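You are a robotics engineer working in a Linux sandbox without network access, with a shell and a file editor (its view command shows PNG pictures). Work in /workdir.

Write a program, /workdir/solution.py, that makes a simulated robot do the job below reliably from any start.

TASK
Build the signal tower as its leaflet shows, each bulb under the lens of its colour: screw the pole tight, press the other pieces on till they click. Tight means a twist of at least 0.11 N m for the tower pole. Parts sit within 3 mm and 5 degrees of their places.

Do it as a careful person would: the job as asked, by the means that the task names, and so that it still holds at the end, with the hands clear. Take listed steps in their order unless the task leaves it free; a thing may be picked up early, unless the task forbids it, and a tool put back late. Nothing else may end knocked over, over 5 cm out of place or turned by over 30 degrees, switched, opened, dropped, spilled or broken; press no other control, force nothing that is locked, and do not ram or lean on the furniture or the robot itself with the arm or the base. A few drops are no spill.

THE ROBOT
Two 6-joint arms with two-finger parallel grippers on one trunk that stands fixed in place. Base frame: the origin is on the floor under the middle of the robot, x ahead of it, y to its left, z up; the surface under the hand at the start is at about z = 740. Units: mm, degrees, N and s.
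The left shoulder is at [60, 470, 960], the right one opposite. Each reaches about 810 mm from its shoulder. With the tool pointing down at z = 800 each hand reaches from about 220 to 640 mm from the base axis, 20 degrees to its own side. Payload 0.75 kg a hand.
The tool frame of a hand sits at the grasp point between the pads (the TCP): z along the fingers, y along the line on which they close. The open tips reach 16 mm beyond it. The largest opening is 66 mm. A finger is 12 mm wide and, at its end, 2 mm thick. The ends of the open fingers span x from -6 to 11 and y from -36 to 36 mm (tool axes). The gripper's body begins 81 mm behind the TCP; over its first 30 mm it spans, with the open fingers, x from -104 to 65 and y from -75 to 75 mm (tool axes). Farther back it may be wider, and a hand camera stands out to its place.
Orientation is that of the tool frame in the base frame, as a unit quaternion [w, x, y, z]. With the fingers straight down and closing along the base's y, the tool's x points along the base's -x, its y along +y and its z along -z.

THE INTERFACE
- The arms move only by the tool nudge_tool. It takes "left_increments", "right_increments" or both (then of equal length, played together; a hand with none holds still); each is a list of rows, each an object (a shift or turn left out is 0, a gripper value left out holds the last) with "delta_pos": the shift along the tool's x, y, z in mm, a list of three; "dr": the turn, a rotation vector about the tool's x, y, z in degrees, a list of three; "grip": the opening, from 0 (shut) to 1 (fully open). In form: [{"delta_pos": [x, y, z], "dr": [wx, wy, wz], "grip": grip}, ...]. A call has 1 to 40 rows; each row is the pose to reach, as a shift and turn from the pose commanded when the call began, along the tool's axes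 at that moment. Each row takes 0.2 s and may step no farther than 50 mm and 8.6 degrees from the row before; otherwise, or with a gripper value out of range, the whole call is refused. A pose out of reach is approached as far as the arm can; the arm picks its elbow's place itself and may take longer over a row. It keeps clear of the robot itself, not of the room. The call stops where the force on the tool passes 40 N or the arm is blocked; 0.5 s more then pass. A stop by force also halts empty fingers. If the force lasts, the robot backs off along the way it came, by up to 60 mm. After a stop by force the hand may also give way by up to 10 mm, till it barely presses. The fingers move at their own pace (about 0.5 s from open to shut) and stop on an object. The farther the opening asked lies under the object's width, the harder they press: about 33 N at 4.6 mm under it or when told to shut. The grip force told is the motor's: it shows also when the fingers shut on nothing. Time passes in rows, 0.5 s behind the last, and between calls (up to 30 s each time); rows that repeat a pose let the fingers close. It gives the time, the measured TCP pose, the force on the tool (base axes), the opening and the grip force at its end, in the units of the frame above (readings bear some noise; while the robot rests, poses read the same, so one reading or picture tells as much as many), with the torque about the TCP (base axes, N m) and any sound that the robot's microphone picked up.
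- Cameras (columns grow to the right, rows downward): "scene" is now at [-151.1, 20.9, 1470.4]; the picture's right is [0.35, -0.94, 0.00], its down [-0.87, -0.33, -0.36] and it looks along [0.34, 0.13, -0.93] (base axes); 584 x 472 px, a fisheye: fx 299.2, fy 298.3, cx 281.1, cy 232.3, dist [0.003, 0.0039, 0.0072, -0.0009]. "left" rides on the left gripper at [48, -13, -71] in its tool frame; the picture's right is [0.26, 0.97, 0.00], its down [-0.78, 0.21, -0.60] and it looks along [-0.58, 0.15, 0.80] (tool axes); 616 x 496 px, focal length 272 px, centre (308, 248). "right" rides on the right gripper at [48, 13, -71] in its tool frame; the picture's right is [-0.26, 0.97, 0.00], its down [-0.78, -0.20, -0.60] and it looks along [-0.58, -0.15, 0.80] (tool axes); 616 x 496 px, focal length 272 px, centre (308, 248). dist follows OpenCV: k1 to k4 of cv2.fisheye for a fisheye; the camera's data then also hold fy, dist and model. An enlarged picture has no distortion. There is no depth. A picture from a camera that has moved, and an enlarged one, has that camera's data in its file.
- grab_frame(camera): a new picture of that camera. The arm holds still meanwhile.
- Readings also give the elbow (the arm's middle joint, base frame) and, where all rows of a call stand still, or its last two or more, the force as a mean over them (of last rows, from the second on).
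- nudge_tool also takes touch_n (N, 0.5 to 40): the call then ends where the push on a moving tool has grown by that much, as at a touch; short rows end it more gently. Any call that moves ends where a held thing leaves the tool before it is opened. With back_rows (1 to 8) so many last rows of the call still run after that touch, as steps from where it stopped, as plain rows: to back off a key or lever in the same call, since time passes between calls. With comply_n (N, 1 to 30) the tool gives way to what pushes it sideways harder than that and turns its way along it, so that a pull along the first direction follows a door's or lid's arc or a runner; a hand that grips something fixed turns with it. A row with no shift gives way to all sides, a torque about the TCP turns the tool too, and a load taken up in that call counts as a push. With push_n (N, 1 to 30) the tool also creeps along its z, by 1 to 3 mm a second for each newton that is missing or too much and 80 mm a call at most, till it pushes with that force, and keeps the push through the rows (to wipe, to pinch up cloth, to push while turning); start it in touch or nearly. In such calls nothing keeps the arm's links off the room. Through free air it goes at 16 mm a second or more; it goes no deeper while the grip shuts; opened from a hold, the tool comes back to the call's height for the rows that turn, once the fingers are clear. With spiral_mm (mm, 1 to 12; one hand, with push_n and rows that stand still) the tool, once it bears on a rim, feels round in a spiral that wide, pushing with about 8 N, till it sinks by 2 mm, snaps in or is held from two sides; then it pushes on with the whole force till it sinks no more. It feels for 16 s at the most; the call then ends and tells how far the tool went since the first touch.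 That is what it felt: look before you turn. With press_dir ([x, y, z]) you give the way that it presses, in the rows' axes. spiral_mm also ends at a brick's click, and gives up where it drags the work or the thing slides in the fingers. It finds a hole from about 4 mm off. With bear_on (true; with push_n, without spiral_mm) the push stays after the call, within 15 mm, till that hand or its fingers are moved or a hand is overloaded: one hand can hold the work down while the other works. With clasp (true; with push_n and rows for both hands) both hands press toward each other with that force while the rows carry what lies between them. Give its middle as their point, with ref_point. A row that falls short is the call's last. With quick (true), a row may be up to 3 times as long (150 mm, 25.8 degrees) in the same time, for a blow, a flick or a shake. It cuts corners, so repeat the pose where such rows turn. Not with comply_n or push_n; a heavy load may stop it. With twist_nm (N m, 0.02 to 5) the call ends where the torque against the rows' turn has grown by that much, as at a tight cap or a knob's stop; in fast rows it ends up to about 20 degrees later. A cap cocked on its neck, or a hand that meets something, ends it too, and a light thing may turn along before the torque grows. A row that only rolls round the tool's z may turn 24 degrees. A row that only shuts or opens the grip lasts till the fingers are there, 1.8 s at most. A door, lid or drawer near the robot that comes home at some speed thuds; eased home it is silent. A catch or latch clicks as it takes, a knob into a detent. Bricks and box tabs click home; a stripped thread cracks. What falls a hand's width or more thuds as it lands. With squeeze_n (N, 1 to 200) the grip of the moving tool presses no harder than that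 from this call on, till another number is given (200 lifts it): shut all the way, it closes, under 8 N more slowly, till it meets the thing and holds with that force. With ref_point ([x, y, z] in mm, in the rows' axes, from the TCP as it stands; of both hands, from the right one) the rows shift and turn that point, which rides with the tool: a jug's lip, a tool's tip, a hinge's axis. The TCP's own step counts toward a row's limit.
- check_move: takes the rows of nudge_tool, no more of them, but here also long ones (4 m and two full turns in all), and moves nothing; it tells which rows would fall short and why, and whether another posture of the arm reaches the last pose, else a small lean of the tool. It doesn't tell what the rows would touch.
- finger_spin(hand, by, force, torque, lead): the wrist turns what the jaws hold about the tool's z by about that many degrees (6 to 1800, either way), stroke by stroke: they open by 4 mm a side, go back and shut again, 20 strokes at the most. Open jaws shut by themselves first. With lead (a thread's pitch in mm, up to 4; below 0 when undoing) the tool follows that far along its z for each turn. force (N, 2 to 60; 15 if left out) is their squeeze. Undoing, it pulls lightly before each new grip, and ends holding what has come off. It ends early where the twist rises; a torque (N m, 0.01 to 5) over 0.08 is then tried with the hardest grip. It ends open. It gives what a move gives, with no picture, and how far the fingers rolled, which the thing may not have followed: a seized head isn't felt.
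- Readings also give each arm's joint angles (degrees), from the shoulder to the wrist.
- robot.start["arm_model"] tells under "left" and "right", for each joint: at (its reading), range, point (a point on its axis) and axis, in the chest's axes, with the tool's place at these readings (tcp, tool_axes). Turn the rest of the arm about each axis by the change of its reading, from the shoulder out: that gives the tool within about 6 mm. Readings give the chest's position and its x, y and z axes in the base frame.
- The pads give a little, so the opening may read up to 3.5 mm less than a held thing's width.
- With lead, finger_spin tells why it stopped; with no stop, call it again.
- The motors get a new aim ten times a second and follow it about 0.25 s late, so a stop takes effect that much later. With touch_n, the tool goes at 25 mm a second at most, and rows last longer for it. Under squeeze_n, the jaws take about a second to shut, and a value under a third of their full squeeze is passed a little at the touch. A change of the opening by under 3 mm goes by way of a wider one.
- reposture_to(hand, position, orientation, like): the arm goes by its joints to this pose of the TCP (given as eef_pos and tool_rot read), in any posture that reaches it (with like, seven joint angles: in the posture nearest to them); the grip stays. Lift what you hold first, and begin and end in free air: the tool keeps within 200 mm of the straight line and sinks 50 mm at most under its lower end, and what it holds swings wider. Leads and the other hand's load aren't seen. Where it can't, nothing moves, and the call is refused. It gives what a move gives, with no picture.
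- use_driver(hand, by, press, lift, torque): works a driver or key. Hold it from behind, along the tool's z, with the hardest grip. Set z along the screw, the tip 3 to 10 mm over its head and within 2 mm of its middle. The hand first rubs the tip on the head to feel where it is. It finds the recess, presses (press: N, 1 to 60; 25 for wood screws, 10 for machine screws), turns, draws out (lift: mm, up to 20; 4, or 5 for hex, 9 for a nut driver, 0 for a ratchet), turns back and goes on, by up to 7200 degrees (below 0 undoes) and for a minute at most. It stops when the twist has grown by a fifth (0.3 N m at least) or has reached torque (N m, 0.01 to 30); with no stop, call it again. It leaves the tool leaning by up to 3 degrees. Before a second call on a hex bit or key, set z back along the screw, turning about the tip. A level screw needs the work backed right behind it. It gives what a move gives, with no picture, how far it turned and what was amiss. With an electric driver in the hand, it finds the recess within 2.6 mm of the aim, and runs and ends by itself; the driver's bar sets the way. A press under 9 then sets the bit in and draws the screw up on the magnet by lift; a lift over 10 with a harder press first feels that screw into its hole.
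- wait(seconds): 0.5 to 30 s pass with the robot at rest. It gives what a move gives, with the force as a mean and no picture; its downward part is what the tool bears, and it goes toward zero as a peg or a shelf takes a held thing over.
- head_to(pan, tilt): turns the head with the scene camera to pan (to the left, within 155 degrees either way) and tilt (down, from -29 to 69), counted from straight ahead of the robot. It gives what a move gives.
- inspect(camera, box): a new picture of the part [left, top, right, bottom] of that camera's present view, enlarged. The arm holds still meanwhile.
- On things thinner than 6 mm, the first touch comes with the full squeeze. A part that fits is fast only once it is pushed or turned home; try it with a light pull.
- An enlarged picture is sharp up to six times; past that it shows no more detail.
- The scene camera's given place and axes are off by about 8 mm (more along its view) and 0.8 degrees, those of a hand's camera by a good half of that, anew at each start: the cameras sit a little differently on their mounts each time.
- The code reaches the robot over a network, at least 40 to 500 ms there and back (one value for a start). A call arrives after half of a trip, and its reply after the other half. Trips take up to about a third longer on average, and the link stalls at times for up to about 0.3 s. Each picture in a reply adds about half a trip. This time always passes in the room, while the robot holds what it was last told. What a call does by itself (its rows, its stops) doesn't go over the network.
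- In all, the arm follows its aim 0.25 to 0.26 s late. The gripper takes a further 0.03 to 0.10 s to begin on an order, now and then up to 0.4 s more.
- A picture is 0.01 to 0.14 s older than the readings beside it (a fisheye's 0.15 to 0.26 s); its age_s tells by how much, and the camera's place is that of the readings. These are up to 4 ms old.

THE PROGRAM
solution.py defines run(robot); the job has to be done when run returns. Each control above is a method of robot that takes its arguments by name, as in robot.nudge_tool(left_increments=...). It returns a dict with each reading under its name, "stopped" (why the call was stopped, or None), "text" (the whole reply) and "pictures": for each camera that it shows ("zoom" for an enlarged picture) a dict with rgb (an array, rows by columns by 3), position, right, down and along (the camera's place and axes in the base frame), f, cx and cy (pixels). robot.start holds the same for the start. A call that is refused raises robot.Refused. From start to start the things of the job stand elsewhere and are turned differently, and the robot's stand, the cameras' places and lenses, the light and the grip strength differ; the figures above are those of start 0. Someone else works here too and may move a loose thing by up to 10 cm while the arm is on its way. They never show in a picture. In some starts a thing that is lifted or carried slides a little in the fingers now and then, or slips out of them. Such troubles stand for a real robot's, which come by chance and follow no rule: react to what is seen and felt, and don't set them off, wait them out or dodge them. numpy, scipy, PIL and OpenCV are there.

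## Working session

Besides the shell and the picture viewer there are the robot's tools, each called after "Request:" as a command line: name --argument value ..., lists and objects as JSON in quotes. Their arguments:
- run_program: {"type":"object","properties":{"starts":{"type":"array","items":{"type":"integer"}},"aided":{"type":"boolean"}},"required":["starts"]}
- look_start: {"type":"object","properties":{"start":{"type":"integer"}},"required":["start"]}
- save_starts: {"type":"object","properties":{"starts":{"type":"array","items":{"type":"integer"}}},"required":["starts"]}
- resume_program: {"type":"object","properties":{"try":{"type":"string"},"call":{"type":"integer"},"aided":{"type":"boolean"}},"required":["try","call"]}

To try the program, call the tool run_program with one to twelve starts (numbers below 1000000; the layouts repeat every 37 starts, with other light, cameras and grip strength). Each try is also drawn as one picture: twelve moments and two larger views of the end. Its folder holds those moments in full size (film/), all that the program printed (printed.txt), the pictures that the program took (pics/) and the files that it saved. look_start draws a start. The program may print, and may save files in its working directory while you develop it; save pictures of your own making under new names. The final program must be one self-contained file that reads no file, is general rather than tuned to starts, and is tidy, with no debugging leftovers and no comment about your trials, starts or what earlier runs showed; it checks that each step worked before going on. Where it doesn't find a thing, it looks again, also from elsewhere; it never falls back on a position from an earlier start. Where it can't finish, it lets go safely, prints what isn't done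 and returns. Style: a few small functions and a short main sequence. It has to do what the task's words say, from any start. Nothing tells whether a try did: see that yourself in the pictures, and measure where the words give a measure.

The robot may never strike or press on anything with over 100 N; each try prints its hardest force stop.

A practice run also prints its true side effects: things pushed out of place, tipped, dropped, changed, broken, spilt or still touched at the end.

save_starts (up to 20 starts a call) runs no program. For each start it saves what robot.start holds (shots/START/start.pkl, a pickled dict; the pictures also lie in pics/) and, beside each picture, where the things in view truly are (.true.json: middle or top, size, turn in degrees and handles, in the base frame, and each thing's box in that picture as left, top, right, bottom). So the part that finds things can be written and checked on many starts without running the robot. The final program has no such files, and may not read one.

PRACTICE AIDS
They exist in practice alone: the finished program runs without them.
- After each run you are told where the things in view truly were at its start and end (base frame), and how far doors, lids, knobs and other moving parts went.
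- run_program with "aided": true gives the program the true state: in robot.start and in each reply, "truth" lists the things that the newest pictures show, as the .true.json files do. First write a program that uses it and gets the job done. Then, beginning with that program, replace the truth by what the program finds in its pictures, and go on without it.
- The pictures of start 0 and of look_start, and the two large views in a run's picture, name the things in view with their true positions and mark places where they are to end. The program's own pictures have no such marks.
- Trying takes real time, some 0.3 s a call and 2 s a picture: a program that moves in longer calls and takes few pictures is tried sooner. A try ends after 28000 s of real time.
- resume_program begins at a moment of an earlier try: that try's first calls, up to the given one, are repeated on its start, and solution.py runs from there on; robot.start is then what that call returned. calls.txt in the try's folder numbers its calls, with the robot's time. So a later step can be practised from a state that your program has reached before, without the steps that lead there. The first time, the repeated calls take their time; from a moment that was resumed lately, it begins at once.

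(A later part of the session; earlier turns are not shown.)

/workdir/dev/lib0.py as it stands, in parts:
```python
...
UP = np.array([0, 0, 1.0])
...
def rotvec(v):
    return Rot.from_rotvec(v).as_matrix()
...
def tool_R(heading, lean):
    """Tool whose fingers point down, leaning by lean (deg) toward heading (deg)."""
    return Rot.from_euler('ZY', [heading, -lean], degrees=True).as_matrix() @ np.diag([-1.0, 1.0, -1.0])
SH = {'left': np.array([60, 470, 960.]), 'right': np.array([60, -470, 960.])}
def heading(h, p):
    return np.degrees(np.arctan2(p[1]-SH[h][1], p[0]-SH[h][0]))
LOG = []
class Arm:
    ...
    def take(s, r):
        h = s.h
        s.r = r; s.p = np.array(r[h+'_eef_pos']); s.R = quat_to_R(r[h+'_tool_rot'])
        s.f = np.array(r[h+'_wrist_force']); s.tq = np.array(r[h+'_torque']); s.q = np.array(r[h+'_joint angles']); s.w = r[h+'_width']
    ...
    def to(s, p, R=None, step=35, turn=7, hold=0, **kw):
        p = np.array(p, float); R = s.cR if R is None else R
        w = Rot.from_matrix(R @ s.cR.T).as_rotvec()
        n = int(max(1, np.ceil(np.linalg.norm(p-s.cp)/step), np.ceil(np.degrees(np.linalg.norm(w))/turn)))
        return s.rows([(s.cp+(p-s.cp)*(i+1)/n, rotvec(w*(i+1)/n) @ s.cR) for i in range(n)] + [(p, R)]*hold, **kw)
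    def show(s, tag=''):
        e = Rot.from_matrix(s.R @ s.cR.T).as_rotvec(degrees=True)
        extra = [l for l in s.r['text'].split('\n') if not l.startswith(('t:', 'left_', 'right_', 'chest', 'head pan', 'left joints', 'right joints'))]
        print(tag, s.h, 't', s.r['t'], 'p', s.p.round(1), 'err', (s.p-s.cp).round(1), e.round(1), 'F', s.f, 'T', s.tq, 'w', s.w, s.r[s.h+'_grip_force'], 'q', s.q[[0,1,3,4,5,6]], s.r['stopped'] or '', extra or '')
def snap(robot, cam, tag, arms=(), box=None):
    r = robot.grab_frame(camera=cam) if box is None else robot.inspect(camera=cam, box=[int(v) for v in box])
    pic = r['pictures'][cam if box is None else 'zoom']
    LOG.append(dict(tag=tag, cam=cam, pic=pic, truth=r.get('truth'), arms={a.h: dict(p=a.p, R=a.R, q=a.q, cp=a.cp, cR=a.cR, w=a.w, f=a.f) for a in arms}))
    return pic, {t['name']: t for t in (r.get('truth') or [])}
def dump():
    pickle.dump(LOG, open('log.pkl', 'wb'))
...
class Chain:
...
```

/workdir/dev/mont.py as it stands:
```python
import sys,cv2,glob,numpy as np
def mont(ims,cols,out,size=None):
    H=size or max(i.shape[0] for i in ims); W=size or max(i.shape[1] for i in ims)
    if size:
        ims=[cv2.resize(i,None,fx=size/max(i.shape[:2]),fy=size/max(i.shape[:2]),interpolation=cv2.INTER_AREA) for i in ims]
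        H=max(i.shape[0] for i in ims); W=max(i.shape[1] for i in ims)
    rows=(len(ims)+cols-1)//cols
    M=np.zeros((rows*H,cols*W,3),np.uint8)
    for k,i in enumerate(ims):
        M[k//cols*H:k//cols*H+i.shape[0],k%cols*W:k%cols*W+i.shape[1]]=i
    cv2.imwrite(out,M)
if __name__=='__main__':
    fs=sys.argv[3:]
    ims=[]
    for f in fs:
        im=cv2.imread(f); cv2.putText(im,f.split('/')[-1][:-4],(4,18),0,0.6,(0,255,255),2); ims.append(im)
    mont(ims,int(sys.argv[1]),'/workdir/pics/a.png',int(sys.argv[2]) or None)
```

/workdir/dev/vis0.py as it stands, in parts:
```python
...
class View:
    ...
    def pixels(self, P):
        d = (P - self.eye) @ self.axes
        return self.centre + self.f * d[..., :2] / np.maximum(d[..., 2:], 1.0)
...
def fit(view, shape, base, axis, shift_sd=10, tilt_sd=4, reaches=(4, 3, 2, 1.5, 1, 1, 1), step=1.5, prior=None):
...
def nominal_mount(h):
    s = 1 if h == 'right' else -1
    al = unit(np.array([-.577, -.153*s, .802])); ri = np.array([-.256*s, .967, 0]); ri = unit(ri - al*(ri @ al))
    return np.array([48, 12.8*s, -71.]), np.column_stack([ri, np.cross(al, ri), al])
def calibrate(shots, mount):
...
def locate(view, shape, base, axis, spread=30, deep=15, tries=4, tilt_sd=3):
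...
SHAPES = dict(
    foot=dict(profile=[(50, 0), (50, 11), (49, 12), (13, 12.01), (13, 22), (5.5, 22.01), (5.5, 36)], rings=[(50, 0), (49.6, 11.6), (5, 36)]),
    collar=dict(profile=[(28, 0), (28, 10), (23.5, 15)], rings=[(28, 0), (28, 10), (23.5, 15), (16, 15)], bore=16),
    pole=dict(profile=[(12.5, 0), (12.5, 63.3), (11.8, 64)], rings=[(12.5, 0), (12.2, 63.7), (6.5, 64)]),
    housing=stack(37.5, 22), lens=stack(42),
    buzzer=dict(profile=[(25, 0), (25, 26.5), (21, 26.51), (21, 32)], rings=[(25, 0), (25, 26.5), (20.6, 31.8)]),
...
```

View /workdir/pics/a.png

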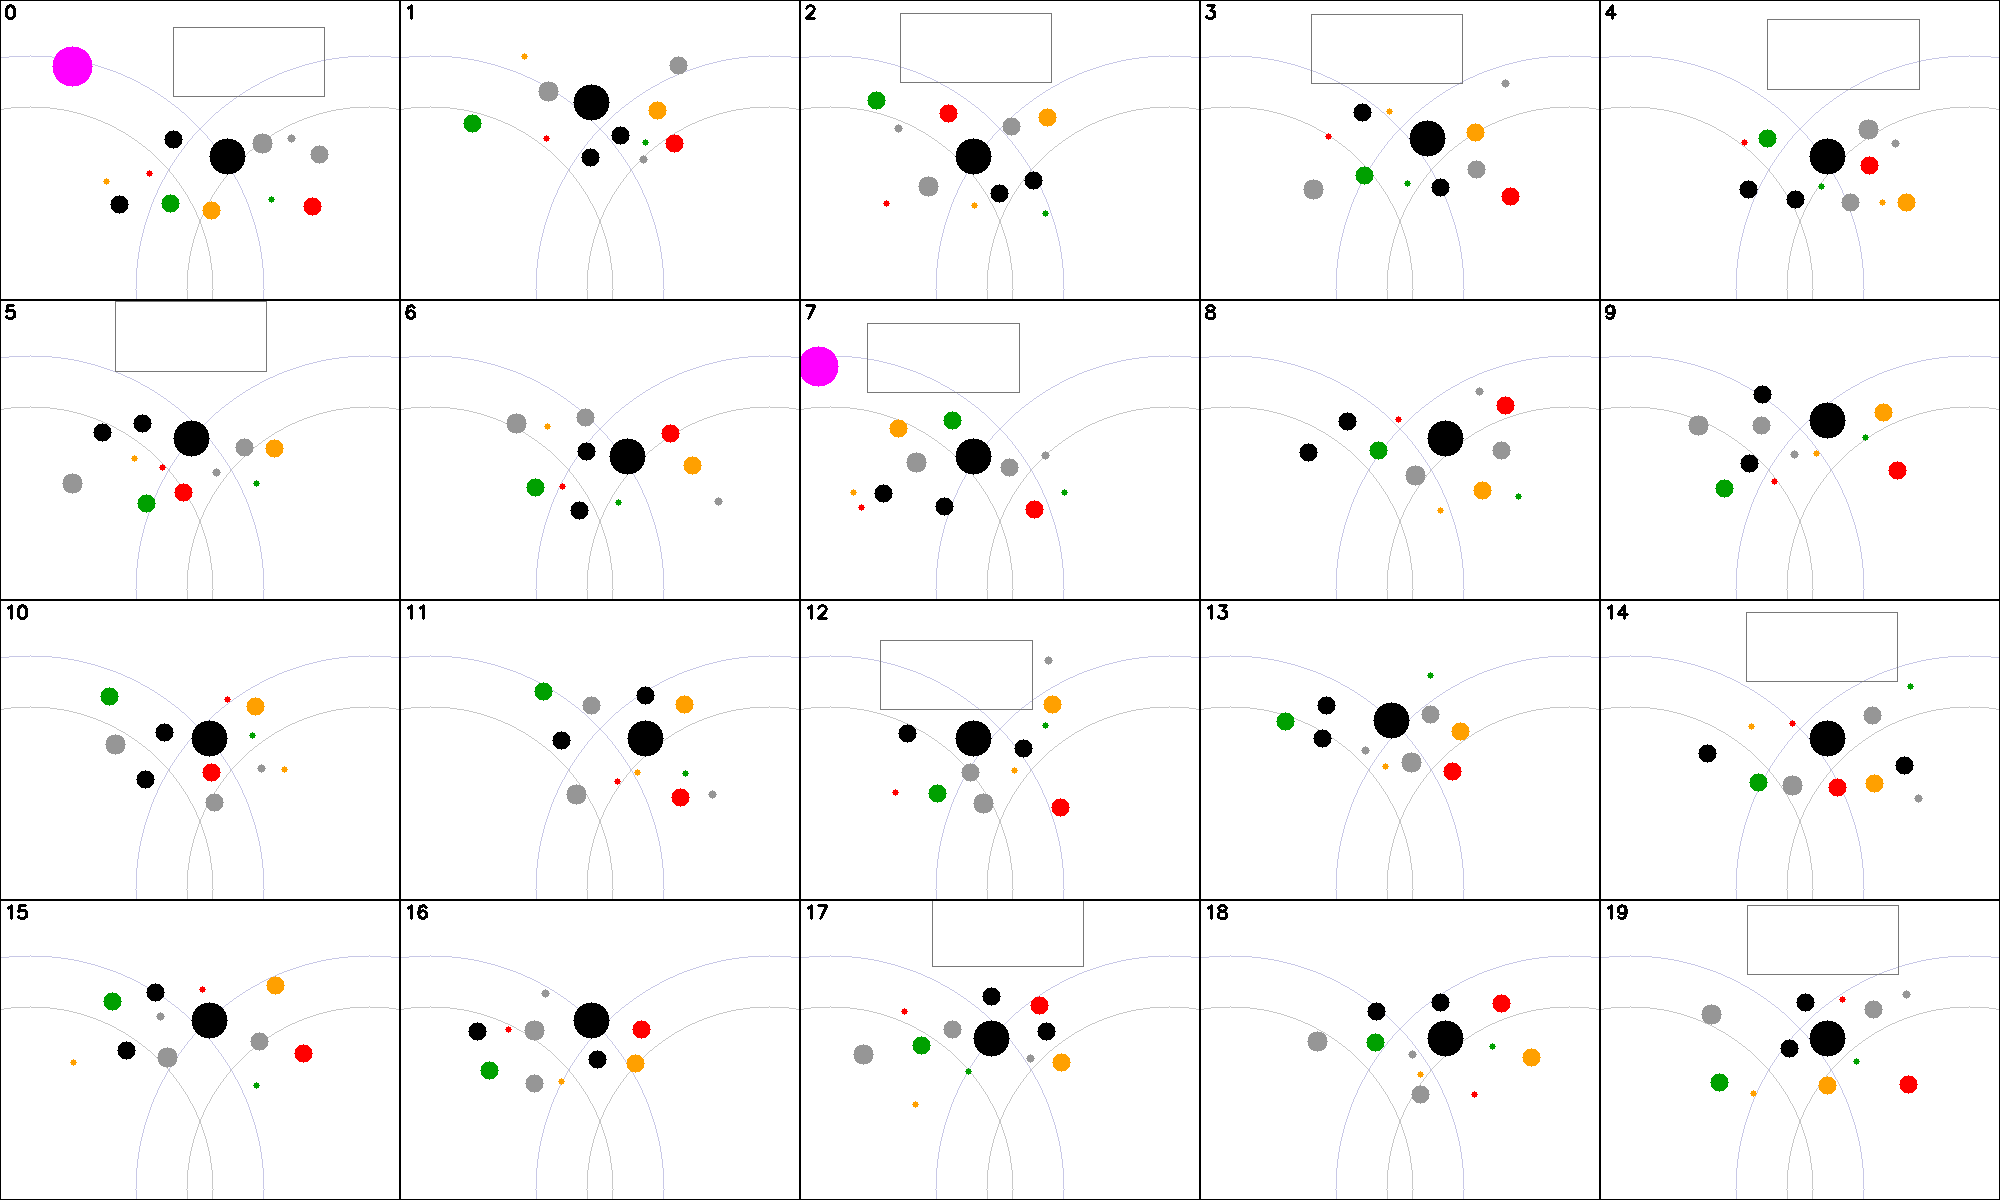

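```bash
cd /workdir; cat > dev/act1.py <<'E'
PAD = np.array([4.0, 0, 6.0])
HG = dict(lens=27, housing=24, buzzer=17, bulb=19, pole=45, collar=13.5, cover=13.5, foot=25)
def align(a, b):
    c = np.cross(a, b); s = np.linalg.norm(c)
    return rotvec(c / max(s, 1e-9) * np.arctan2(s, a @ b))
def deg(R): return Rot.from_matrix(R).as_rotvec(degrees=True)
class Hand(Arm):
    def __init__(s, robot, h):
        super().__init__(robot, h); s.chain = Chain(robot, h) if 'arm_model' in robot.start else None
        s.E = np.eye(3); s.mount = None; s.sgn = 1 if h == 'left' else -1
    def calib(s):
        pic = s.robot.grab_frame(camera=s.h)['pictures'][s.h]
        s.mount, q = calibrate([(pic, s.w)], nominal_mount(s.h)); print(s.h, 'mount', round(q, 2), s.mount[0].round(1))
    def rows(s, poses, grip=None, **kw):
        r = super().rows(poses, grip, **kw)
        if np.linalg.norm(s.cp - s.p) > 30 or np.linalg.norm(deg(s.cR @ s.R.T)) > 6 or 'reach' in r['text']:
            s.show('RESYNC'); s.cp, s.cR = s.p.copy(), s.R.copy()
        return r
    def pose(s, p, lean, roll=0):
        return tool_R(heading(s.h, p), lean) @ rotvec([0, 0, np.radians(roll)])
    def swing(s, p, R, **kw):
        a, b = s.cp - SH[s.h], np.array(p, float) - SH[s.h]
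        ha, hb = np.arctan2(a[1], a[0]), np.arctan2(b[1], b[0])
        a, b = rotvec(-ha * UP) @ a, rotvec(-hb * UP) @ b
        Ra, Rb = rotvec(-ha * UP) @ s.cR, rotvec(-hb * UP) @ R; w = Rot.from_matrix(Rb @ Ra.T).as_rotvec()
        n = int(max(1, np.ceil((np.linalg.norm(b - a) + abs(hb - ha) * max(a[0], b[0])) / 40), np.ceil(np.degrees(np.linalg.norm(w) + abs(hb - ha)) / 8)))
        poses = []
        for t in np.arange(1, n + 1) / n:
            Z = rotvec((ha + t * (hb - ha)) * UP); poses.append((SH[s.h] + Z @ (a + t * (b - a)), Z @ rotvec(w * t) @ Ra))
        return s.rows(poses, **kw)
    def travel(s, p, R, high, **kw):
        if s.cp[2] < high - 5: s.to(np.r_[s.cp[:2], high])
        s.swing(np.r_[p[:2], max(high, p[2])], R, **kw)
        if p[2] < high: s.to(p, R)
    def look(s, tag, box=None):
        pic, truth = snap(s.robot, s.h, tag, [s], box); LOG[-1]['mount'] = s.mount; s.truth = truth
        return View(pic, s.mount, s.w)
    def step(s, p, R=None, **kw):
        """shift the command by what is missing"""
        R = s.R if R is None else R
        return s.to(s.cp + p - s.p, R @ s.R.T @ s.cR, **kw)
    def settle(s, p, R, tol=1.0, n=5):
        for _ in range(n):
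            s.step(p, R)
            if np.linalg.norm((p - s.p) * [1, 1, 0.5]) < tol: break
    def gaze(s, tag, target, dist=200, elev=25, k=60):
        R = s.pose(target, 54 - elev); d = R @ s.mount[1][:, 2]
        p = target - d * dist - R @ s.mount[0]
        if np.linalg.norm(p - s.cp) > 3: s.swing(p, R)
        u, v = View({'rgb': np.zeros((9, 9, 3), np.uint8), 'position': [0, 0, 0], 'right': [1, 0, 0], 'down': [0, 1, 0], 'along': [0, 0, 1], 'f': 272.4, 'cx': 308, 'cy': 248}, s.mount).pixels(s.R.T @ (target - s.p))
        return s.look(tag, [u - k * 1.24, v - k, u + k * 1.24, v + k])
def tr(A, *names):
    return ' '.join('%s %s tilt %s yaw %s|' % (n.split()[-1], t['foot_top_z'] and (t['centre'][:2] + t['foot_top_z']), t['tilt'], t['yaw']) for n in names for t in [A.truth.get(n)] if t)
def pick(A, name, xy, lean, squeeze=None, high=900, roll=0):
    kind = name.split()[-1]; S = SHAPES[kind]; base = np.r_[xy[:2], 740.]
    Rg = A.pose(base, lean, roll)
    A.travel(base + UP * (HG[kind] + 60) - Rg @ PAD, Rg, high, grip=1)
    b, a = A.R.T @ (base - A.p), A.R.T @ UP
    for k, lift in enumerate((30, 8, 0)):
        V = A.look(f'{name} pick{k}')
        b, a, sc, sd = locate(V, S, b, a, *((30, 15) if k == 0 else (6, 6)))
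        E = align(A.R @ a, UP); bw = A.p + E @ A.R @ b
        A.settle(bw + UP * (HG[kind] + lift) - Rg @ PAD, E.T @ Rg, tol=1.5, n=(1, 2, 3)[k])
        b, a = (E @ A.R).T @ (bw - A.p), (E @ A.R).T @ UP
        print(name, k, 'score', round(sc, 2), 'E', deg(E).round(1), 'base', bw.round(1), 'pad off', (b + a * HG[kind] - PAD).round(1))
    A.E = E; A.Rg = Rg
    A.to(A.cp, grip=0, hold=4, **({'squeeze_n': squeeze} if squeeze else {})); A.show('shut')
    A.to(A.cp + UP * 60); A.show('lifted')
    V = A.look(f'{name} held'); b2, a2, sc, sd = locate(V, S, b, a, 5, 5)
    print('held', sc.round(2), (b2 - b).round(1), np.degrees(np.cross(a, a2)).round(1), tr(A, name))
    A.held = (b2, a2)
def hover(A, name, base, rise, gaps, high=900, under='foot'):
    """bring the held part over the axis of the part standing at base; rise: height of its seat above base"""
    S = SHAPES[name.split()[-1]]; hb, ha = A.held
    Rg = rotvec(np.radians(heading(A.h, base)) * UP) @ rotvec(-np.radians(heading(A.h, A.cp)) * UP) @ A.E @ A.R
    Rg = align(Rg @ ha, UP) @ Rg; E = A.E
    A.travel(base + UP * (rise + gaps[0]) - Rg @ hb, E.T @ Rg, high)
    b, a = (E @ A.R).T @ (base - A.p), (E @ A.R).T @ UP
    for k, gap_ in enumerate(gaps[1:] + [None]):
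        V = A.look(f'{name} hover{k}')
        hb, ha, hsc, hsd = fit(V, S, hb, ha, 1, 1, reaches=(2, 1.5, 1, 1))
        V.bodies = [(S, hb, ha)]
        b, a, sc, sd = locate(V, SHAPES[under], b, a, *((25, 15) if k == 0 else (6, 6)))
        E = align(A.R @ a, UP); bw = A.p + E @ A.R @ b
        print(name, 'hover', k, 'sc', hsc.round(2), sc.round(2), 'sd', sd.round(2), 'E', deg(E).round(1), 'base', bw.round(1), 'off', (E @ A.R @ (hb - b) - UP * rise).round(1), 'tilt', deg(align(UP, E @ A.R @ ha)).round(1), tr(A, name, 'tower foot'))
        if gap_ is None: break
        Rg = align(Rg @ ha, UP) @ Rg
        A.settle(bw + UP * (rise + gap_) - Rg @ hb, E.T @ Rg, tol=1.0, n=1 if k == 0 else 3)
        b, a = (E @ A.R).T @ (bw - A.p), (E @ A.R).T @ UP
    A.E, A.held = E, (hb, ha)
    return bw
E
cat > dev/e6.py <<'E'
def run(robot):
    L, R = Hand(robot, 'left'), Hand(robot, 'right')
    T = {t['name']: np.array(t['centre']) for t in robot.start['truth']}
    try:
        robot.head_to(pan=0, tilt=55)
        for A in (L, R):
            p = np.array([330, 300 * A.sgn, 1020]); A.swing(p, A.pose(p, 10)); A.calib()
        site = np.array([375, -110, 740.])
        L.gaze('foot side', T['tower foot'], 260, 35, 70)
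        pick(R, 'tower foot', T['tower foot'], 0)
        L.gaze('foot lifted', T['tower foot'], 260, 35, 110)
        R.swing(np.r_[site[:2], R.cp[2]], R.pose(site, 0)); R.to(R.cp - UP * 30); R.show('over')
        R.to(R.cp - UP * 50, touch_n=5); R.show('down'); R.to(R.cp, grip=1, hold=2); R.show('open'); R.to(R.cp + UP * 80); R.show('up')
        pick(R, 'foot collar', T['foot collar'], 0)
        bw = hover(R, 'foot collar', site, 12, [55, 30, 15])
        L.gaze('collar over', site + UP * 25, 260, 35, 60)
        R.to(R.cp - UP * 30, touch_n=5); R.show('touch'); L.gaze('collar touch', site + UP * 25, 260, 35, 60); print(tr(L, 'foot collar', 'tower foot'))
        R.to(R.cp, push_n=15, hold=6); R.show('push'); L.gaze('collar push', site + UP * 25, 260, 35, 60); print(tr(L, 'foot collar', 'tower foot'))
        R.to(R.cp, grip=1, hold=2); R.show('open'); R.to(R.cp + UP * 80); L.gaze('collar done', site + UP * 25, 260, 35, 60); print(tr(L, 'foot collar', 'tower foot'))
        pick(R, 'tower pole', T['tower pole'], 0)
        bw = hover(R, 'tower pole', site, 36, [45, 20, 5])
        L.gaze('pole over', site + UP * 25, 260, 35, 60)
        R.to(R.cp - UP * 30, touch_n=5); R.show('touch'); L.gaze('pole touch', site + UP * 25, 260, 35, 60); print(tr(L, 'tower pole', 'tower foot'))
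    finally:
        dump()
E
cat dev/lib0.py dev/vis0.py dev/act1.py dev/e6.py > solution.py; python3 -c "import ast;ast.parse(open('solution.py').read())"
```

```text
(no output)
```

Request:
run_program --starts '[0]' --aided true

```text
start 0: the program ran to its end; ended at 86 s after 85 calls; force stops 2, the hardest at 43 N; side effects: tower pole is still touched; picture: runs/010_start0/film.png
truly, at the start (base frame, mm): foot collar middle [464.0, -174.0, 747.0], turned -175.0 degrees; tower pole middle [478.0, -255.0, 772.0], turned 47.0 degrees; terminal housing middle [476.0, 74.0, 765.0], turned -47.0 degrees; green bulb middle [308.0, -198.0, 754.0], turned -117.0 degrees; green lens middle [299.0, 83.0, 767.0], turned -170.0 degrees; amber bulb middle [359.0, 260.0, 754.0], turned -138.0 degrees; amber lens middle [279.0, -32.0, 767.0], turned 15.0 degrees; red bulb middle [381.0, 139.0, 754.0], turned -112.0 degrees; red lens middle [289.0, -313.0, 767.0], turned 15.0 degrees; tower buzzer middle [433.0, -333.0, 756.0], turned 148.0 degrees; top cover middle [296.0, 224.0, 748.0], turned -97.0 degrees; tower foot middle [430.0, -75.0, 758.0], turned -90.0 degrees; clamp plate middle [680.0, 355.0, 744.0], turned 0.0 degrees; signal tower leaflet middle [690.0, -135.0, 873.0], turned -91.0 degrees
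truly, at the end (base frame, mm): foot collar middle [406.0, -88.0, 771.0], turned -162.0 degrees; tower pole middle [407.0, -96.0, 811.0], turned 69.0 degrees; terminal housing middle [476.0, 74.0, 765.0], turned -47.0 degrees; green bulb middle [308.0, -198.0, 754.0], turned -117.0 degrees; green lens middle [299.0, 83.0, 767.0], turned -170.0 degrees; amber bulb middle [359.0, 260.0, 754.0], turned -138.0 degrees; amber lens middle [279.0, -32.0, 767.0], turned 15.0 degrees; red bulb middle [381.0, 139.0, 754.0], turned -112.0 degrees; red lens middle [289.0, -313.0, 767.0], turned 15.0 degrees; tower buzzer middle [433.0, -333.0, 756.0], turned 148.0 degrees; top cover middle [296.0, 224.0, 748.0], turned -97.0 degrees; tower foot middle [412.0, -92.0, 758.0], turned -88.0 degrees; signal tower leaflet middle [690.0, -135.0, 873.0], turned -91.0 degrees
, 752.0, 784.0] tilt 14 yaw -162.0| foot [412.0, -92.0, 740.0, 776.0] tilt 0 yaw -88.0|
tower pole 0 score 0.58 E [-0.5  1.1  0. ] base [ 471.8 -255.8  737.2] pad off [ 4.3  0.3 31.6]
tower pole 1 score 0.48 E [-1.1  0.4  0. ] base [ 476.2 -259.1  740.4] pad off [ 0.8 -0.2  6.1]
tower pole 2 score 0.52 E [-2.8 -2.5  0. ] base [ 476.1 -259.3  742.5] pad off [ 0.4 -0.2 -0.3]
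shut right t 72.9 p [ 480.8 -257.   793.5] err [ 3.3  7.  18.3] [ 1.9 -1.4  0. ] F [-7.3 -2.3  2.6] T [-0.03  0.09  0.01] w 23.5 33.1 q [25.2 37.  87.7  4.5 56.3 -4.4]  ['stops so far: 2, the hardest at 43 N']
lifted right t 73.9 p [ 474.7 -261.8  834.9] err [-2.8  2.2 -0.3] [1.1 0.5 0.3] F [ 0.   0.4 -6.6] T [ 0.16 -0.21 -0.04] w 23.5 33.3 q [25.  32.7 86.5  4.3 63.9 -4.3]  ['stops so far: 2, the hardest at 43 N']
held 0.75 [-0.6  0.5  0.4] [-0.6  0.6  0. ] pole [472.0, -261.0, 782.0, 847.0] tilt 2 yaw 47.0|
RESYNC right t 78.4 p [ 387.8 -110.4  900.8] err [10.9 -3.1 28.7] [ 1.7 -2.3 -0.6] F [ 5.4 -4.4  6.6] T [0.54 0.77 0.11] w 23.5 33.4 q [46.5 27.2 82.2  3.  66.8 -3.9]  ['stops so far: 2, the hardest at 43 N']
tower pole hover 0 sc 0.74 0.45 sd [0.57 0.62 1.56 2.05 2.32] E [-2.6 -1.4  0. ] base [ 401.1 -102.9  743.5] off [-14.1  -8.4  70.2] tilt [ 2.1 -1.3  0. ] pole [388.0, -106.0, 845.0, 912.0] tilt 5 yaw 69.0| foot [412.0, -92.0, 740.0, 776.0] tilt 0 yaw -88.0|
tower pole hover 1 sc 0.82 0.66 sd [0.43 0.5  1.4  2.09 1.75] E [-3.6 -0.8  0. ] base [ 406.1 -101.8  745. ] off [-17.5   0.4  12.3] tilt [-1.7  1.7  0. ] pole [391.0, -93.0, 789.0, 854.0] tilt 2 yaw 70.0| foot [412.0, -92.0, 740.0, 776.0] tilt 0 yaw -88.0|
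tower pole hover 2 sc 0.74 0.79 sd [0.35 0.35 0.67 1.22 1.74] E [-2.7 -2.7  0. ] base [ 410.1 -100.5  745.1] off [-1.4  0.4  3.6] tilt [ 0.9 -2.   0. ] pole [408.0, -94.0, 781.0, 847.0] tilt 4 yaw 70.0| foot [412.0, -92.0, 740.0, 776.0] tilt 0 yaw -88.0|
touch right t 85.8 p [ 408.  -100.3  832.9] err [0. 0. 0.] [0. 0. 0.] F [-6.  -6.6 -1.1] T [ 0.23 -0.28  0.01] w 23.6 33.6 q [45.8 37.3 78.5  2.8 61.9 -5.5] stopped in row 1 (right hand): the force on the tool changed by as much as was asked; the commanded pose now lies on the row's line, as far along as the tool got ['stops so far: 2, the hardest at 43 N', "stopped in row 1 (right hand): the force on the tool changed by as much as was asked; the commanded pose now lies on the row's line, as far along as the tool got"]
pole [407.0, -96.0, 779.0, 843.0] tilt 2 yaw 69.0| foot [412.0, -92.0, 740.0, 776.0] tilt 0 yaw -88.0|
```

```bash
cd /workdir; cut -c1-330 runs/010_start0/printed.txt | head -40; ls runs/010_start0/pics | grep png | tr '\n' ' '
```

```text
left mount 0.94 [ 52.  -12.9 -72.8]
right mount 0.99 [ 41.4  16.  -72.4]
tower foot 0 score 0.79 E [-1.5 -3.8  0. ] base [428.  -81.3 744.4] pad off [ 1.1 -0.2 27.8]
tower foot 1 score 0.79 E [-2.3 -3.8  0. ] base [429.2 -81.2 745.6] pad off [-0.4  0.6  8.2]
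tower foot 2 score 0.79 E [-2.3 -3.7  0. ] base [429.8 -81.  745.8] pad off [ 0.8  0.2 -1.1]
shut right t 20.8 p [433.3 -77.8 775.2] err [2.1 2.1 5.6] [ 0.2 -0.3 -0. ] F [-1.7 -1.9  7.6] T [-0.09  0.17  0.05] w 26.1 33.1 q [44.8 51.6 63.1  4.7 66.3 -4.1]  
RESYNC right t 21.8 p [420.4 -90.8 780.1] err [-10.8 -10.9 -49.5] [-3.8  3.9  0.1] F [  6.    6.5 -21.4] T [ 0.27 -0.14 -0.05] w 26.1 33.2 q [44.8 51.6 62.4  4.6 72.8 -3.7]  
lifted right t 21.8 p [420.4 -90.8 780.1] err [0. 0. 0.] [0. 0. 0.] F [  6.    6.5 -21.4] T [ 0.27 -0.14 -0.05] w 26.1 33.2 q [44.8 51.6 62.4  4.6 72.8 -3.7]  
held 0.75 [-1.1  0.1 -0.3] [ 0.1 -2.3 -0. ] foot [417.0, -90.0, 741.0, 785.0] tilt 3 yaw -90.0|
over right t 24.8 p [415.3 -93.9 774. ] err [0. 0. 0.] [0. 0. 0.] F [-5.9 -5.8 -0.6] T [ 0.11 -0.23  0.13] w 26.2 32.9 q [45.3 50.3 66.   3.7 69.6 -3.7] stopped in row 1 (right hand): the force on the tool passed its limit at 43 N (the readings are from after the stop); the commanded pose is now the measured one ['stops so far: 
down right t 25.6 p [415.4 -93.9 774. ] err [0. 0. 0.] [0. 0. 0.] F [-1.6 -1.7  1. ] T [ 0.07 -0.01  0.04] w 25.9 33.2 q [45.2 50.3 66.   4.  69.6 -3.8] stopped in row 1 (right hand): the force on the tool changed by as much as was asked; the commanded pose now lies on the row's line, as far along as the tool got ['stops so far:
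open right t 27.0 p [416.4 -94.6 774.6] err [ 1.  -0.7  0.6] [-0.1 -0.2 -0.4] F [-2.5 -2.6 -0.3] T [ 0.02 -0.12  0.08] w 66.0 0.1 q [45.1 50.3 66.   3.9 69.6 -3.5]  ['stops so far: 2, the hardest at 43 N']
up right t 28.3 p [411.9 -97.8 836.6] err [ -3.5  -3.9 -17.4] [-1.2  1.2 -0.5] F [ 0.2 -0.7 -5.8] T [ 0.17 -0.18 -0.02] w 66.0 0.1 q [45.1 45.  63.7  3.9 79.  -2.8]  ['stops so far: 2, the hardest at 43 N']
foot collar 0 score 0.72 E [-0.6  0.6  0. ] base [ 457.3 -177.1  743.3] pad off [ 1.2  0.9 30.6]
foot collar 1 score 0.6 E [-1.  1.  0.] base [ 460.2 -179.3  742.7] pad off [0.  0.2 5.8]
foot collar 2 score 0.57 E [-1.7 -1.3  0. ] base [ 463.  -180.2  743. ] pad off [-0.7  1.1  0.1]
shut right t 40.1 p [ 466.3 -179.3  762.4] err [-0.6  1.1  5.7] [ 0.5 -0.2 -0.2] F [-2.2 -1.   4.6] T [-0.1   0.21  0.01] w 54.8 32.8 q [34.7 44.8 79.6  2.7 56.2 -3.3]  ['stops so far: 2, the hardest at 43 N']
lifted right t 41.1 p [ 461.9 -182.9  799.8] err [ -5.   -2.5 -16.9] [-0.6  1.6 -0.1] F [-0.7 -0.5 -5.7] T [ 0.14 -0.28  0.01] w 55.1 32.1 q [34.6 41.1 78.4  2.6 63.1 -3. ]  ['stops so far: 2, the hardest at 43 N']
held 0.55 [-0.5 -0.9 -0.3] [ 0.4 -0.6 -0. ] collar [461.0, -180.0, 775.0, 794.0] tilt 3 yaw -175.0|
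foot collar hover 0 sc 0.61 0.17 sd [0.51 0.42 1.5  1.16 1.95] E [-1.4 -0.8  0. ] base [ 391.  -100.   758.6] off [-13.9  -8.8  46.8] tilt [ 0.8 -0.3  0. ] collar [379.0, -103.0, 812.0, 828.0] tilt 1 yaw -162.0| foot [412.0, -92.0, 740.0, 776.0] tilt 0 yaw -88.0|
foot collar hover 1 sc 0.64 0.25 sd [0.47 0.48 1.08 0.98 1.12] E [-1.6 -0.4  0. ] base [396.5 -99.1 755.5] off [-9.9 -1.7 29.5] tilt [-0.1  0.8  0. ] collar [389.0, -94.0, 791.0, 808.0] tilt 1 yaw -161.0| foot [412.0, -92.0, 740.0, 776.0] tilt 0 yaw -88.0|
foot collar hover 2 sc 0.64 0.28 sd [0.31 0.29 0.6  0.75 0.76] E [-1.7 -1.2  0. ] base [ 404.4 -102.1  748.6] off [-5.6  4.6 20.3] tilt [-0.2 -0.9  0. ] collar [400.0, -91.0, 775.0, 793.0] tilt 2 yaw -162.0| foot [412.0, -92.0, 740.0, 776.0] tilt 0 yaw -88.0|
touch right t 54.0 p [402.1 -95.3 793.3] err [0. 0. 0.] [0. 0. 0.] F [ 3.3  1.2 -3.1] T [ 0.26 -0.21 -0.03] w 54.8 32.6 q [46.8 42.  78.   2.2 59.3 -3.9] stopped in row 1 (right hand): the force on the tool changed by as much as was asked; the commanded pose now lies on the row's line, as far along as the tool got ['stops so far
collar [401.0, -91.0, 768.0, 786.0] tilt 2 yaw -162.0| foot [412.0, -92.0, 740.0, 776.0] tilt 0 yaw -88.0|
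push right t 56.3 p [406.6 -89.5 786.1] err [0. 0. 0.] [0. 0. 0.] F [-4.3 -5.1 19.3] T [-0.51  0.18 -0.05] w 54.8 32.0 q [46.9 42.8 78.   2.2 56.4 -3.8]  ['stops so far: 2, the hardest at 43 N']
collar [405.0, -84.0, 762.0, 780.0] tilt 3 yaw -162.0| foot [412.0, -92.0, 740.0, 776.0] tilt 0 yaw -88.0|
open right t 58.0 p [404.7 -90.6 774.4] err [ -1.9  -1.1 -11.7] [-0.4  0.7  0. ] F [ 1.4 -0.2  9.5] T [-0.18  0.42  0.09] w 65.9 0.1 q [46.9 44.1 78.1  2.5 55.8 -4. ]  ['stops so far: 2, the hardest at 43 N']
RESYNC right t 59.2 p [400.7 -95.1 827.7] err [ -5.9  -5.6 -38.4] [-2.3  2.6 -0. ] F [ 0.1 -0.2 -6.3] T [ 0.24 -0.18 -0.03] w 66.0 0.0 q [46.9 39.5 75.4  2.4 65.9 -3.7]  ['stops so far: 2, the hardest at 43 N']
collar [407.0, -85.0, 752.0, 784.0] tilt 14 yaw -162.0| foot [412.0, -92.0, 740.0, 776.0] tilt 0 yaw -88.0|
tower pole 0 score 0.58 E [-0.5  1.1  0. ] base [ 471.8 -255.8  737.2] pad off [ 4.3  0.3 31.6]
tower pole 1 score 0.48 E [-1.1  0.4  0. ] base [ 476.2 -259.1  740.4] pad off [ 0.8 -0.2  6.1]
tower pole 2 score 0.52 E [-2.8 -2.5  0. ] base [ 476.1 -259.3  742.5] pad off [ 0.4 -0.2 -0.3]
shut right t 72.9 p [ 480.8 -257.   793.5] err [ 3.3  7.  18.3] [ 1.9 -1.4  0. ] F [-7.3 -2.3  2.6] T [-0.03  0.09  0.01] w 23.5 33.1 q [25.2 37.  87.7  4.5 56.3 -4.4]  ['stops so far: 2, the hardest at 43 N']
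lifted right t 73.9 p [ 474.7 -261.8  834.9] err [-2.8  2.2 -0.3] [1.1 0.5 0.3] F [ 0.   0.4 -6.6] T [ 0.16 -0.21 -0.04] w 23.5 33.3 q [25.  32.7 86.5  4.3 63.9 -4.3]  ['stops so far: 2, the hardest at 43 N']
held 0.75 [-0.6  0.5  0.4] [-0.6  0.6  0. ] pole [472.0, -261.0, 782.0, 847.0] tilt 2 yaw 47.0|
RESYNC right t 78.4 p [ 387.8 -110.4  900.8] err [10.9 -3.1 28.7] [ 1.7 -2.3 -0.6] F [ 5.4 -4.4  6.6] T [0.54 0.77 0.11] w 23.5 33.4 q [46.5 27.2 82.2  3.  66.8 -3.9]  ['stops so far: 2, the hardest at 43 N']
tower pole hover 0 sc 0.74 0.45 sd [0.57 0.62 1.56 2.05 2.32] E [-2.6 -1.4  0. ] base [ 401.1 -102.9  743.5] off [-14.1  -8.4  70.2] tilt [ 2.1 -1.3  0. ] pole [388.0, -106.0, 845.0, 912.0] tilt 5 yaw 69.0| foot [412.0, -92.0, 740.0, 776.0] tilt 0 yaw -88.0|
tower pole hover 1 sc 0.82 0.66 sd [0.43 0.5  1.4  2.09 1.75] E [-3.6 -0.8  0. ] base [ 406.1 -101.8  745. ] off [-17.5   0.4  12.3] tilt [-1.7  1.7  0. ] pole [391.0, -93.0, 789.0, 854.0] tilt 2 yaw 70.0| foot [412.0, -92.0, 740.0, 776.0] tilt 0 yaw -88.0|
tower pole hover 2 sc 0.74 0.79 sd [0.35 0.35 0.67 1.22 1.74] E [-2.7 -2.7  0. ] base [ 410.1 -100.5  745.1] off [-1.4  0.4  3.6] tilt [ 0.9 -2.   0. ] pole [408.0, -94.0, 781.0, 847.0] tilt 4 yaw 70.0| foot [412.0, -92.0, 740.0, 776.0] tilt 0 yaw -88.0|
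touch right t 85.8 p [ 408.  -100.3  832.9] err [0. 0. 0.] [0. 0. 0.] F [-6.  -6.6 -1.1] T [ 0.23 -0.28  0.01] w 23.6 33.6 q [45.8 37.3 78.5  2.8 61.9 -5.5] stopped in row 1 (right hand): the force on the tool changed by as much as was asked; the commanded pose now lies on the row's line, as far along as the tool got ['stops so 
000_left.png 000_right.png 000_scene.png 003_left.png 006_right.png 008_zoom.png 012_right.png 014_right.png 016_right.png 021_right.png 022_zoom.png 033_right.png 035_right.png 039_right.png 045_right.png 049_right.png 052_right.png 056_right.png 058_zoom.png 061_zoom.png 063_zoom.png 067_zoom.png 072_right.png 074_right.png 077_right.png 084_right.png 089_right.png 091_right.png 096_right.png 097_zoom.png 099_zoom.png 
```

View /workdir/runs/010_start0/film.png

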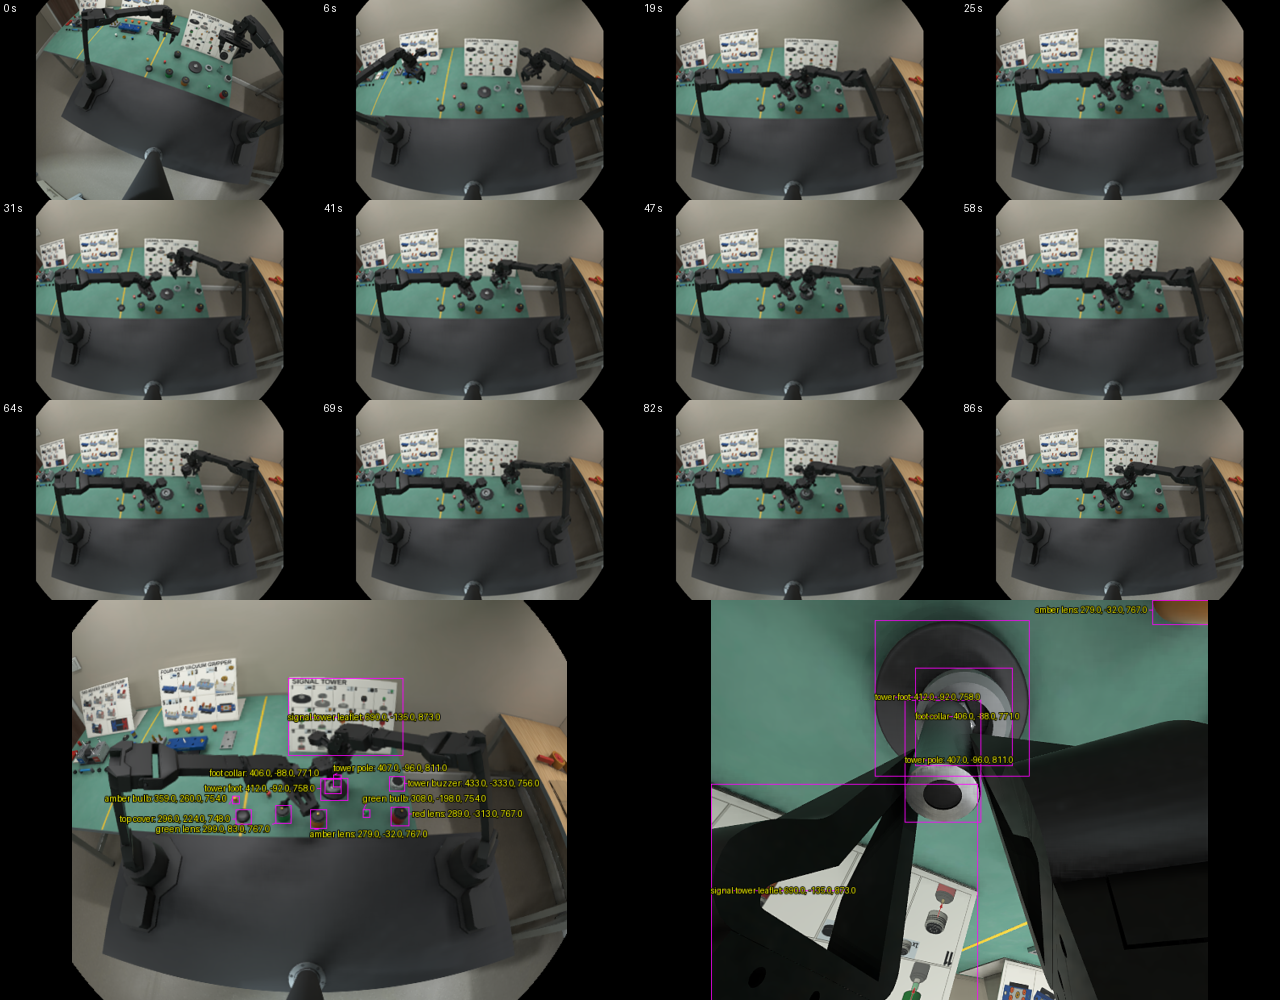

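```bash
cd /workdir; python3 dev/mont.py 4 480 runs/010_start0/pics/{008_zoom,016_right,021_right,022_zoom,045_right,049_right,056_right,058_zoom,061_zoom,063_zoom,067_zoom,099_zoom}.png; grep -n "" runs/010_start0/calls.txt | sed -n 10,32p | tr '\n' ';'
```

```text
10:10 14.1 s grab_frame;11:11 15.9 s nudge_tool;12:12 16.1 s grab_frame;13:13 17.4 s nudge_tool;14:14 17.5 s grab_frame;15:15 18.9 s nudge_tool;16:16 20.8 s nudge_tool;17:17 21.8 s nudge_tool;18:18 22.0 s grab_frame;19:19 22.6 s inspect;20:20 23.6 s nudge_tool;21:21 24.8 s nudge_tool;22:22 25.6 s nudge_tool;23:23 27.0 s nudge_tool;24:24 28.3 s nudge_tool;25:25 29.3 s nudge_tool;26:26 30.5 s nudge_tool;27:27 31.8 s nudge_tool;28:28 31.9 s grab_frame;29:29 33.5 s nudge_tool;30:30 33.6 s grab_frame;31:31 34.9 s nudge_tool;32:32 35.8 s nudge_tool;
```

View /workdir/pics/a.png

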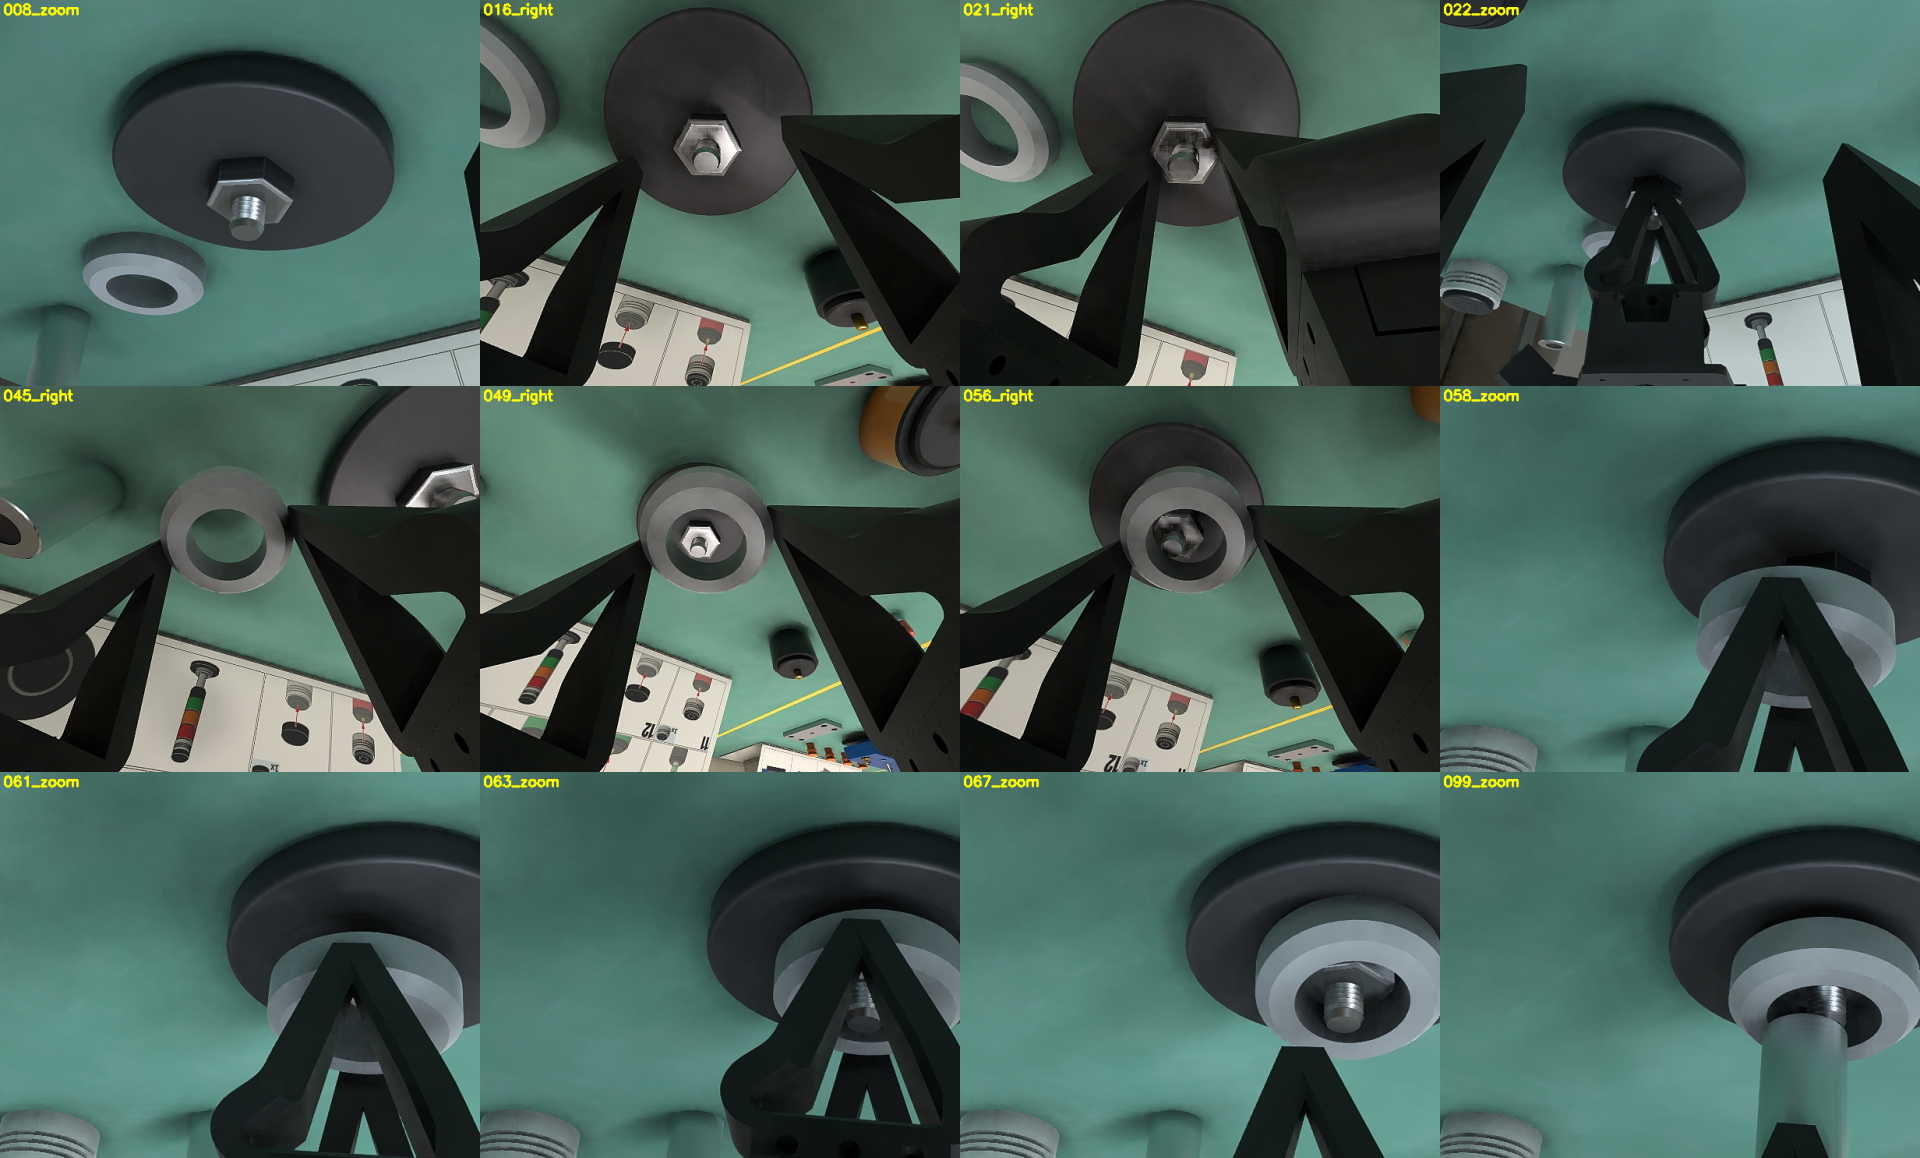

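```bash
cd /workdir; python3 - <<'E'
s=open('dev/act1.py').read()
s=s.replace("""        r = super().rows(poses, grip, **kw)
        if np.linalg.norm(s.cp - s.p) > 30 or np.linalg.norm(deg(s.cR @ s.R.T)) > 6 or 'reach' in r['text']:
            s.show('RESYNC'); s.cp, s.cR = s.p.copy(), s.R.copy()
        return r
""","""        start = s.cp, s.cR
        r = super().rows(poses, grip, **kw)
        if 'reach' in r['text']:
            s.show('RESYNC'); s.cp, s.cR = s.p.copy(), s.R.copy()
        LOG.append(dict(tag='move', h=s.h, p=s.p, R=s.R, q=s.q, cp=s.cp, cR=s.cR, f=s.f, tq=s.tq, kw=kw, stopped=r['stopped'], text=r['text'], start=start, poses=poses))
        return r
    def call(s, name, **kw):
        r = getattr(s.robot, name)(**kw); s.take(r); s.cp, s.cR = s.p.copy(), s.R.copy(); return r
    def unload(s):
        for _ in range(4):
            if s.f[2] < 3: break
            s.to(s.cp + UP * (s.f[2] + 1) * 1.3, step=6)
        s.cp, s.cR = s.p.copy(), s.R.copy()
""")
open('dev/act1.py','w').write(s)
s=open('dev/lib0.py').read()
s=s.replace("s.r['stopped'] or '', extra or '')","[e[:170] for e in extra] or '')")
open('dev/lib0.py','w').write(s)
E
cat > dev/e6.py <<'E'
def run(robot):
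    L, R = Hand(robot, 'left'), Hand(robot, 'right')
    T = {t['name']: np.array(t['centre']) for t in robot.start['truth']}
    try:
        robot.head_to(pan=0, tilt=55)
        for A in (L, R):
            p = np.array([330, 300 * A.sgn, 1020]); A.swing(p, A.pose(p, 10)); A.calib()
        print(robot.check_move(right_increments=[{'delta_pos': [0, 0, 5]}]))
        print(robot.check_move(right_increments=[{'delta_pos': [0, 0, 900]}]))
        site = np.r_[T['tower foot'][:2], 740.]
        Rg = R.pose(site, 0); R.travel(site + UP * 70, Rg, 900)
        b, a, sc, sd = locate(R.look('foot'), SHAPES['foot'], R.R.T @ (site - R.p), R.R.T @ UP)
        seen = R.p + align(R.R @ a, UP) @ R.R @ b; print('foot', seen)
        side = lambda tag, z, *names: (L.gaze(tag, site + UP * z, 260, 30, 55), print(tag, tr(L, *names, 'tower foot')))
        pick(R, 'foot collar', T['foot collar'], 0)
        hover(R, 'foot collar', seen, 12, [45, 28, 14])
        side('collar over', 25, 'foot collar')
        R.to(R.cp, push_n=15, spiral_mm=4, hold=3); R.show('spiral'); side('collar spiral', 25, 'foot collar')
        R.to(R.cp, push_n=25, hold=8); R.show('push'); side('collar push', 25, 'foot collar')
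        R.unload(); R.show('unload')
        R.to(R.cp, grip=1, hold=2); R.show('open'); R.to(R.cp + UP * 80); side('collar done', 25, 'foot collar')
        pick(R, 'tower pole', T['tower pole'], 0)
        hover(R, 'tower pole', seen, 36, [45, 20, 4])
        side('pole over', 35, 'tower pole')
        R.to(R.cp, push_n=8, spiral_mm=4, hold=3); R.show('spiral'); side('pole spiral', 35, 'tower pole')
        R.unload(); R.show('unload')
        for k in range(3):
            R.call('finger_spin', hand='right', by=720, lead=1.5, torque=0.15, force=15); R.show('spin'); side('pole spin', 35, 'tower pole')
    finally:
        dump()
E
cat dev/lib0.py dev/vis0.py dev/act1.py dev/e6.py > solution.py; python3 -c "import ast;ast.parse(open('solution.py').read())"
```

```text
(no output)
```

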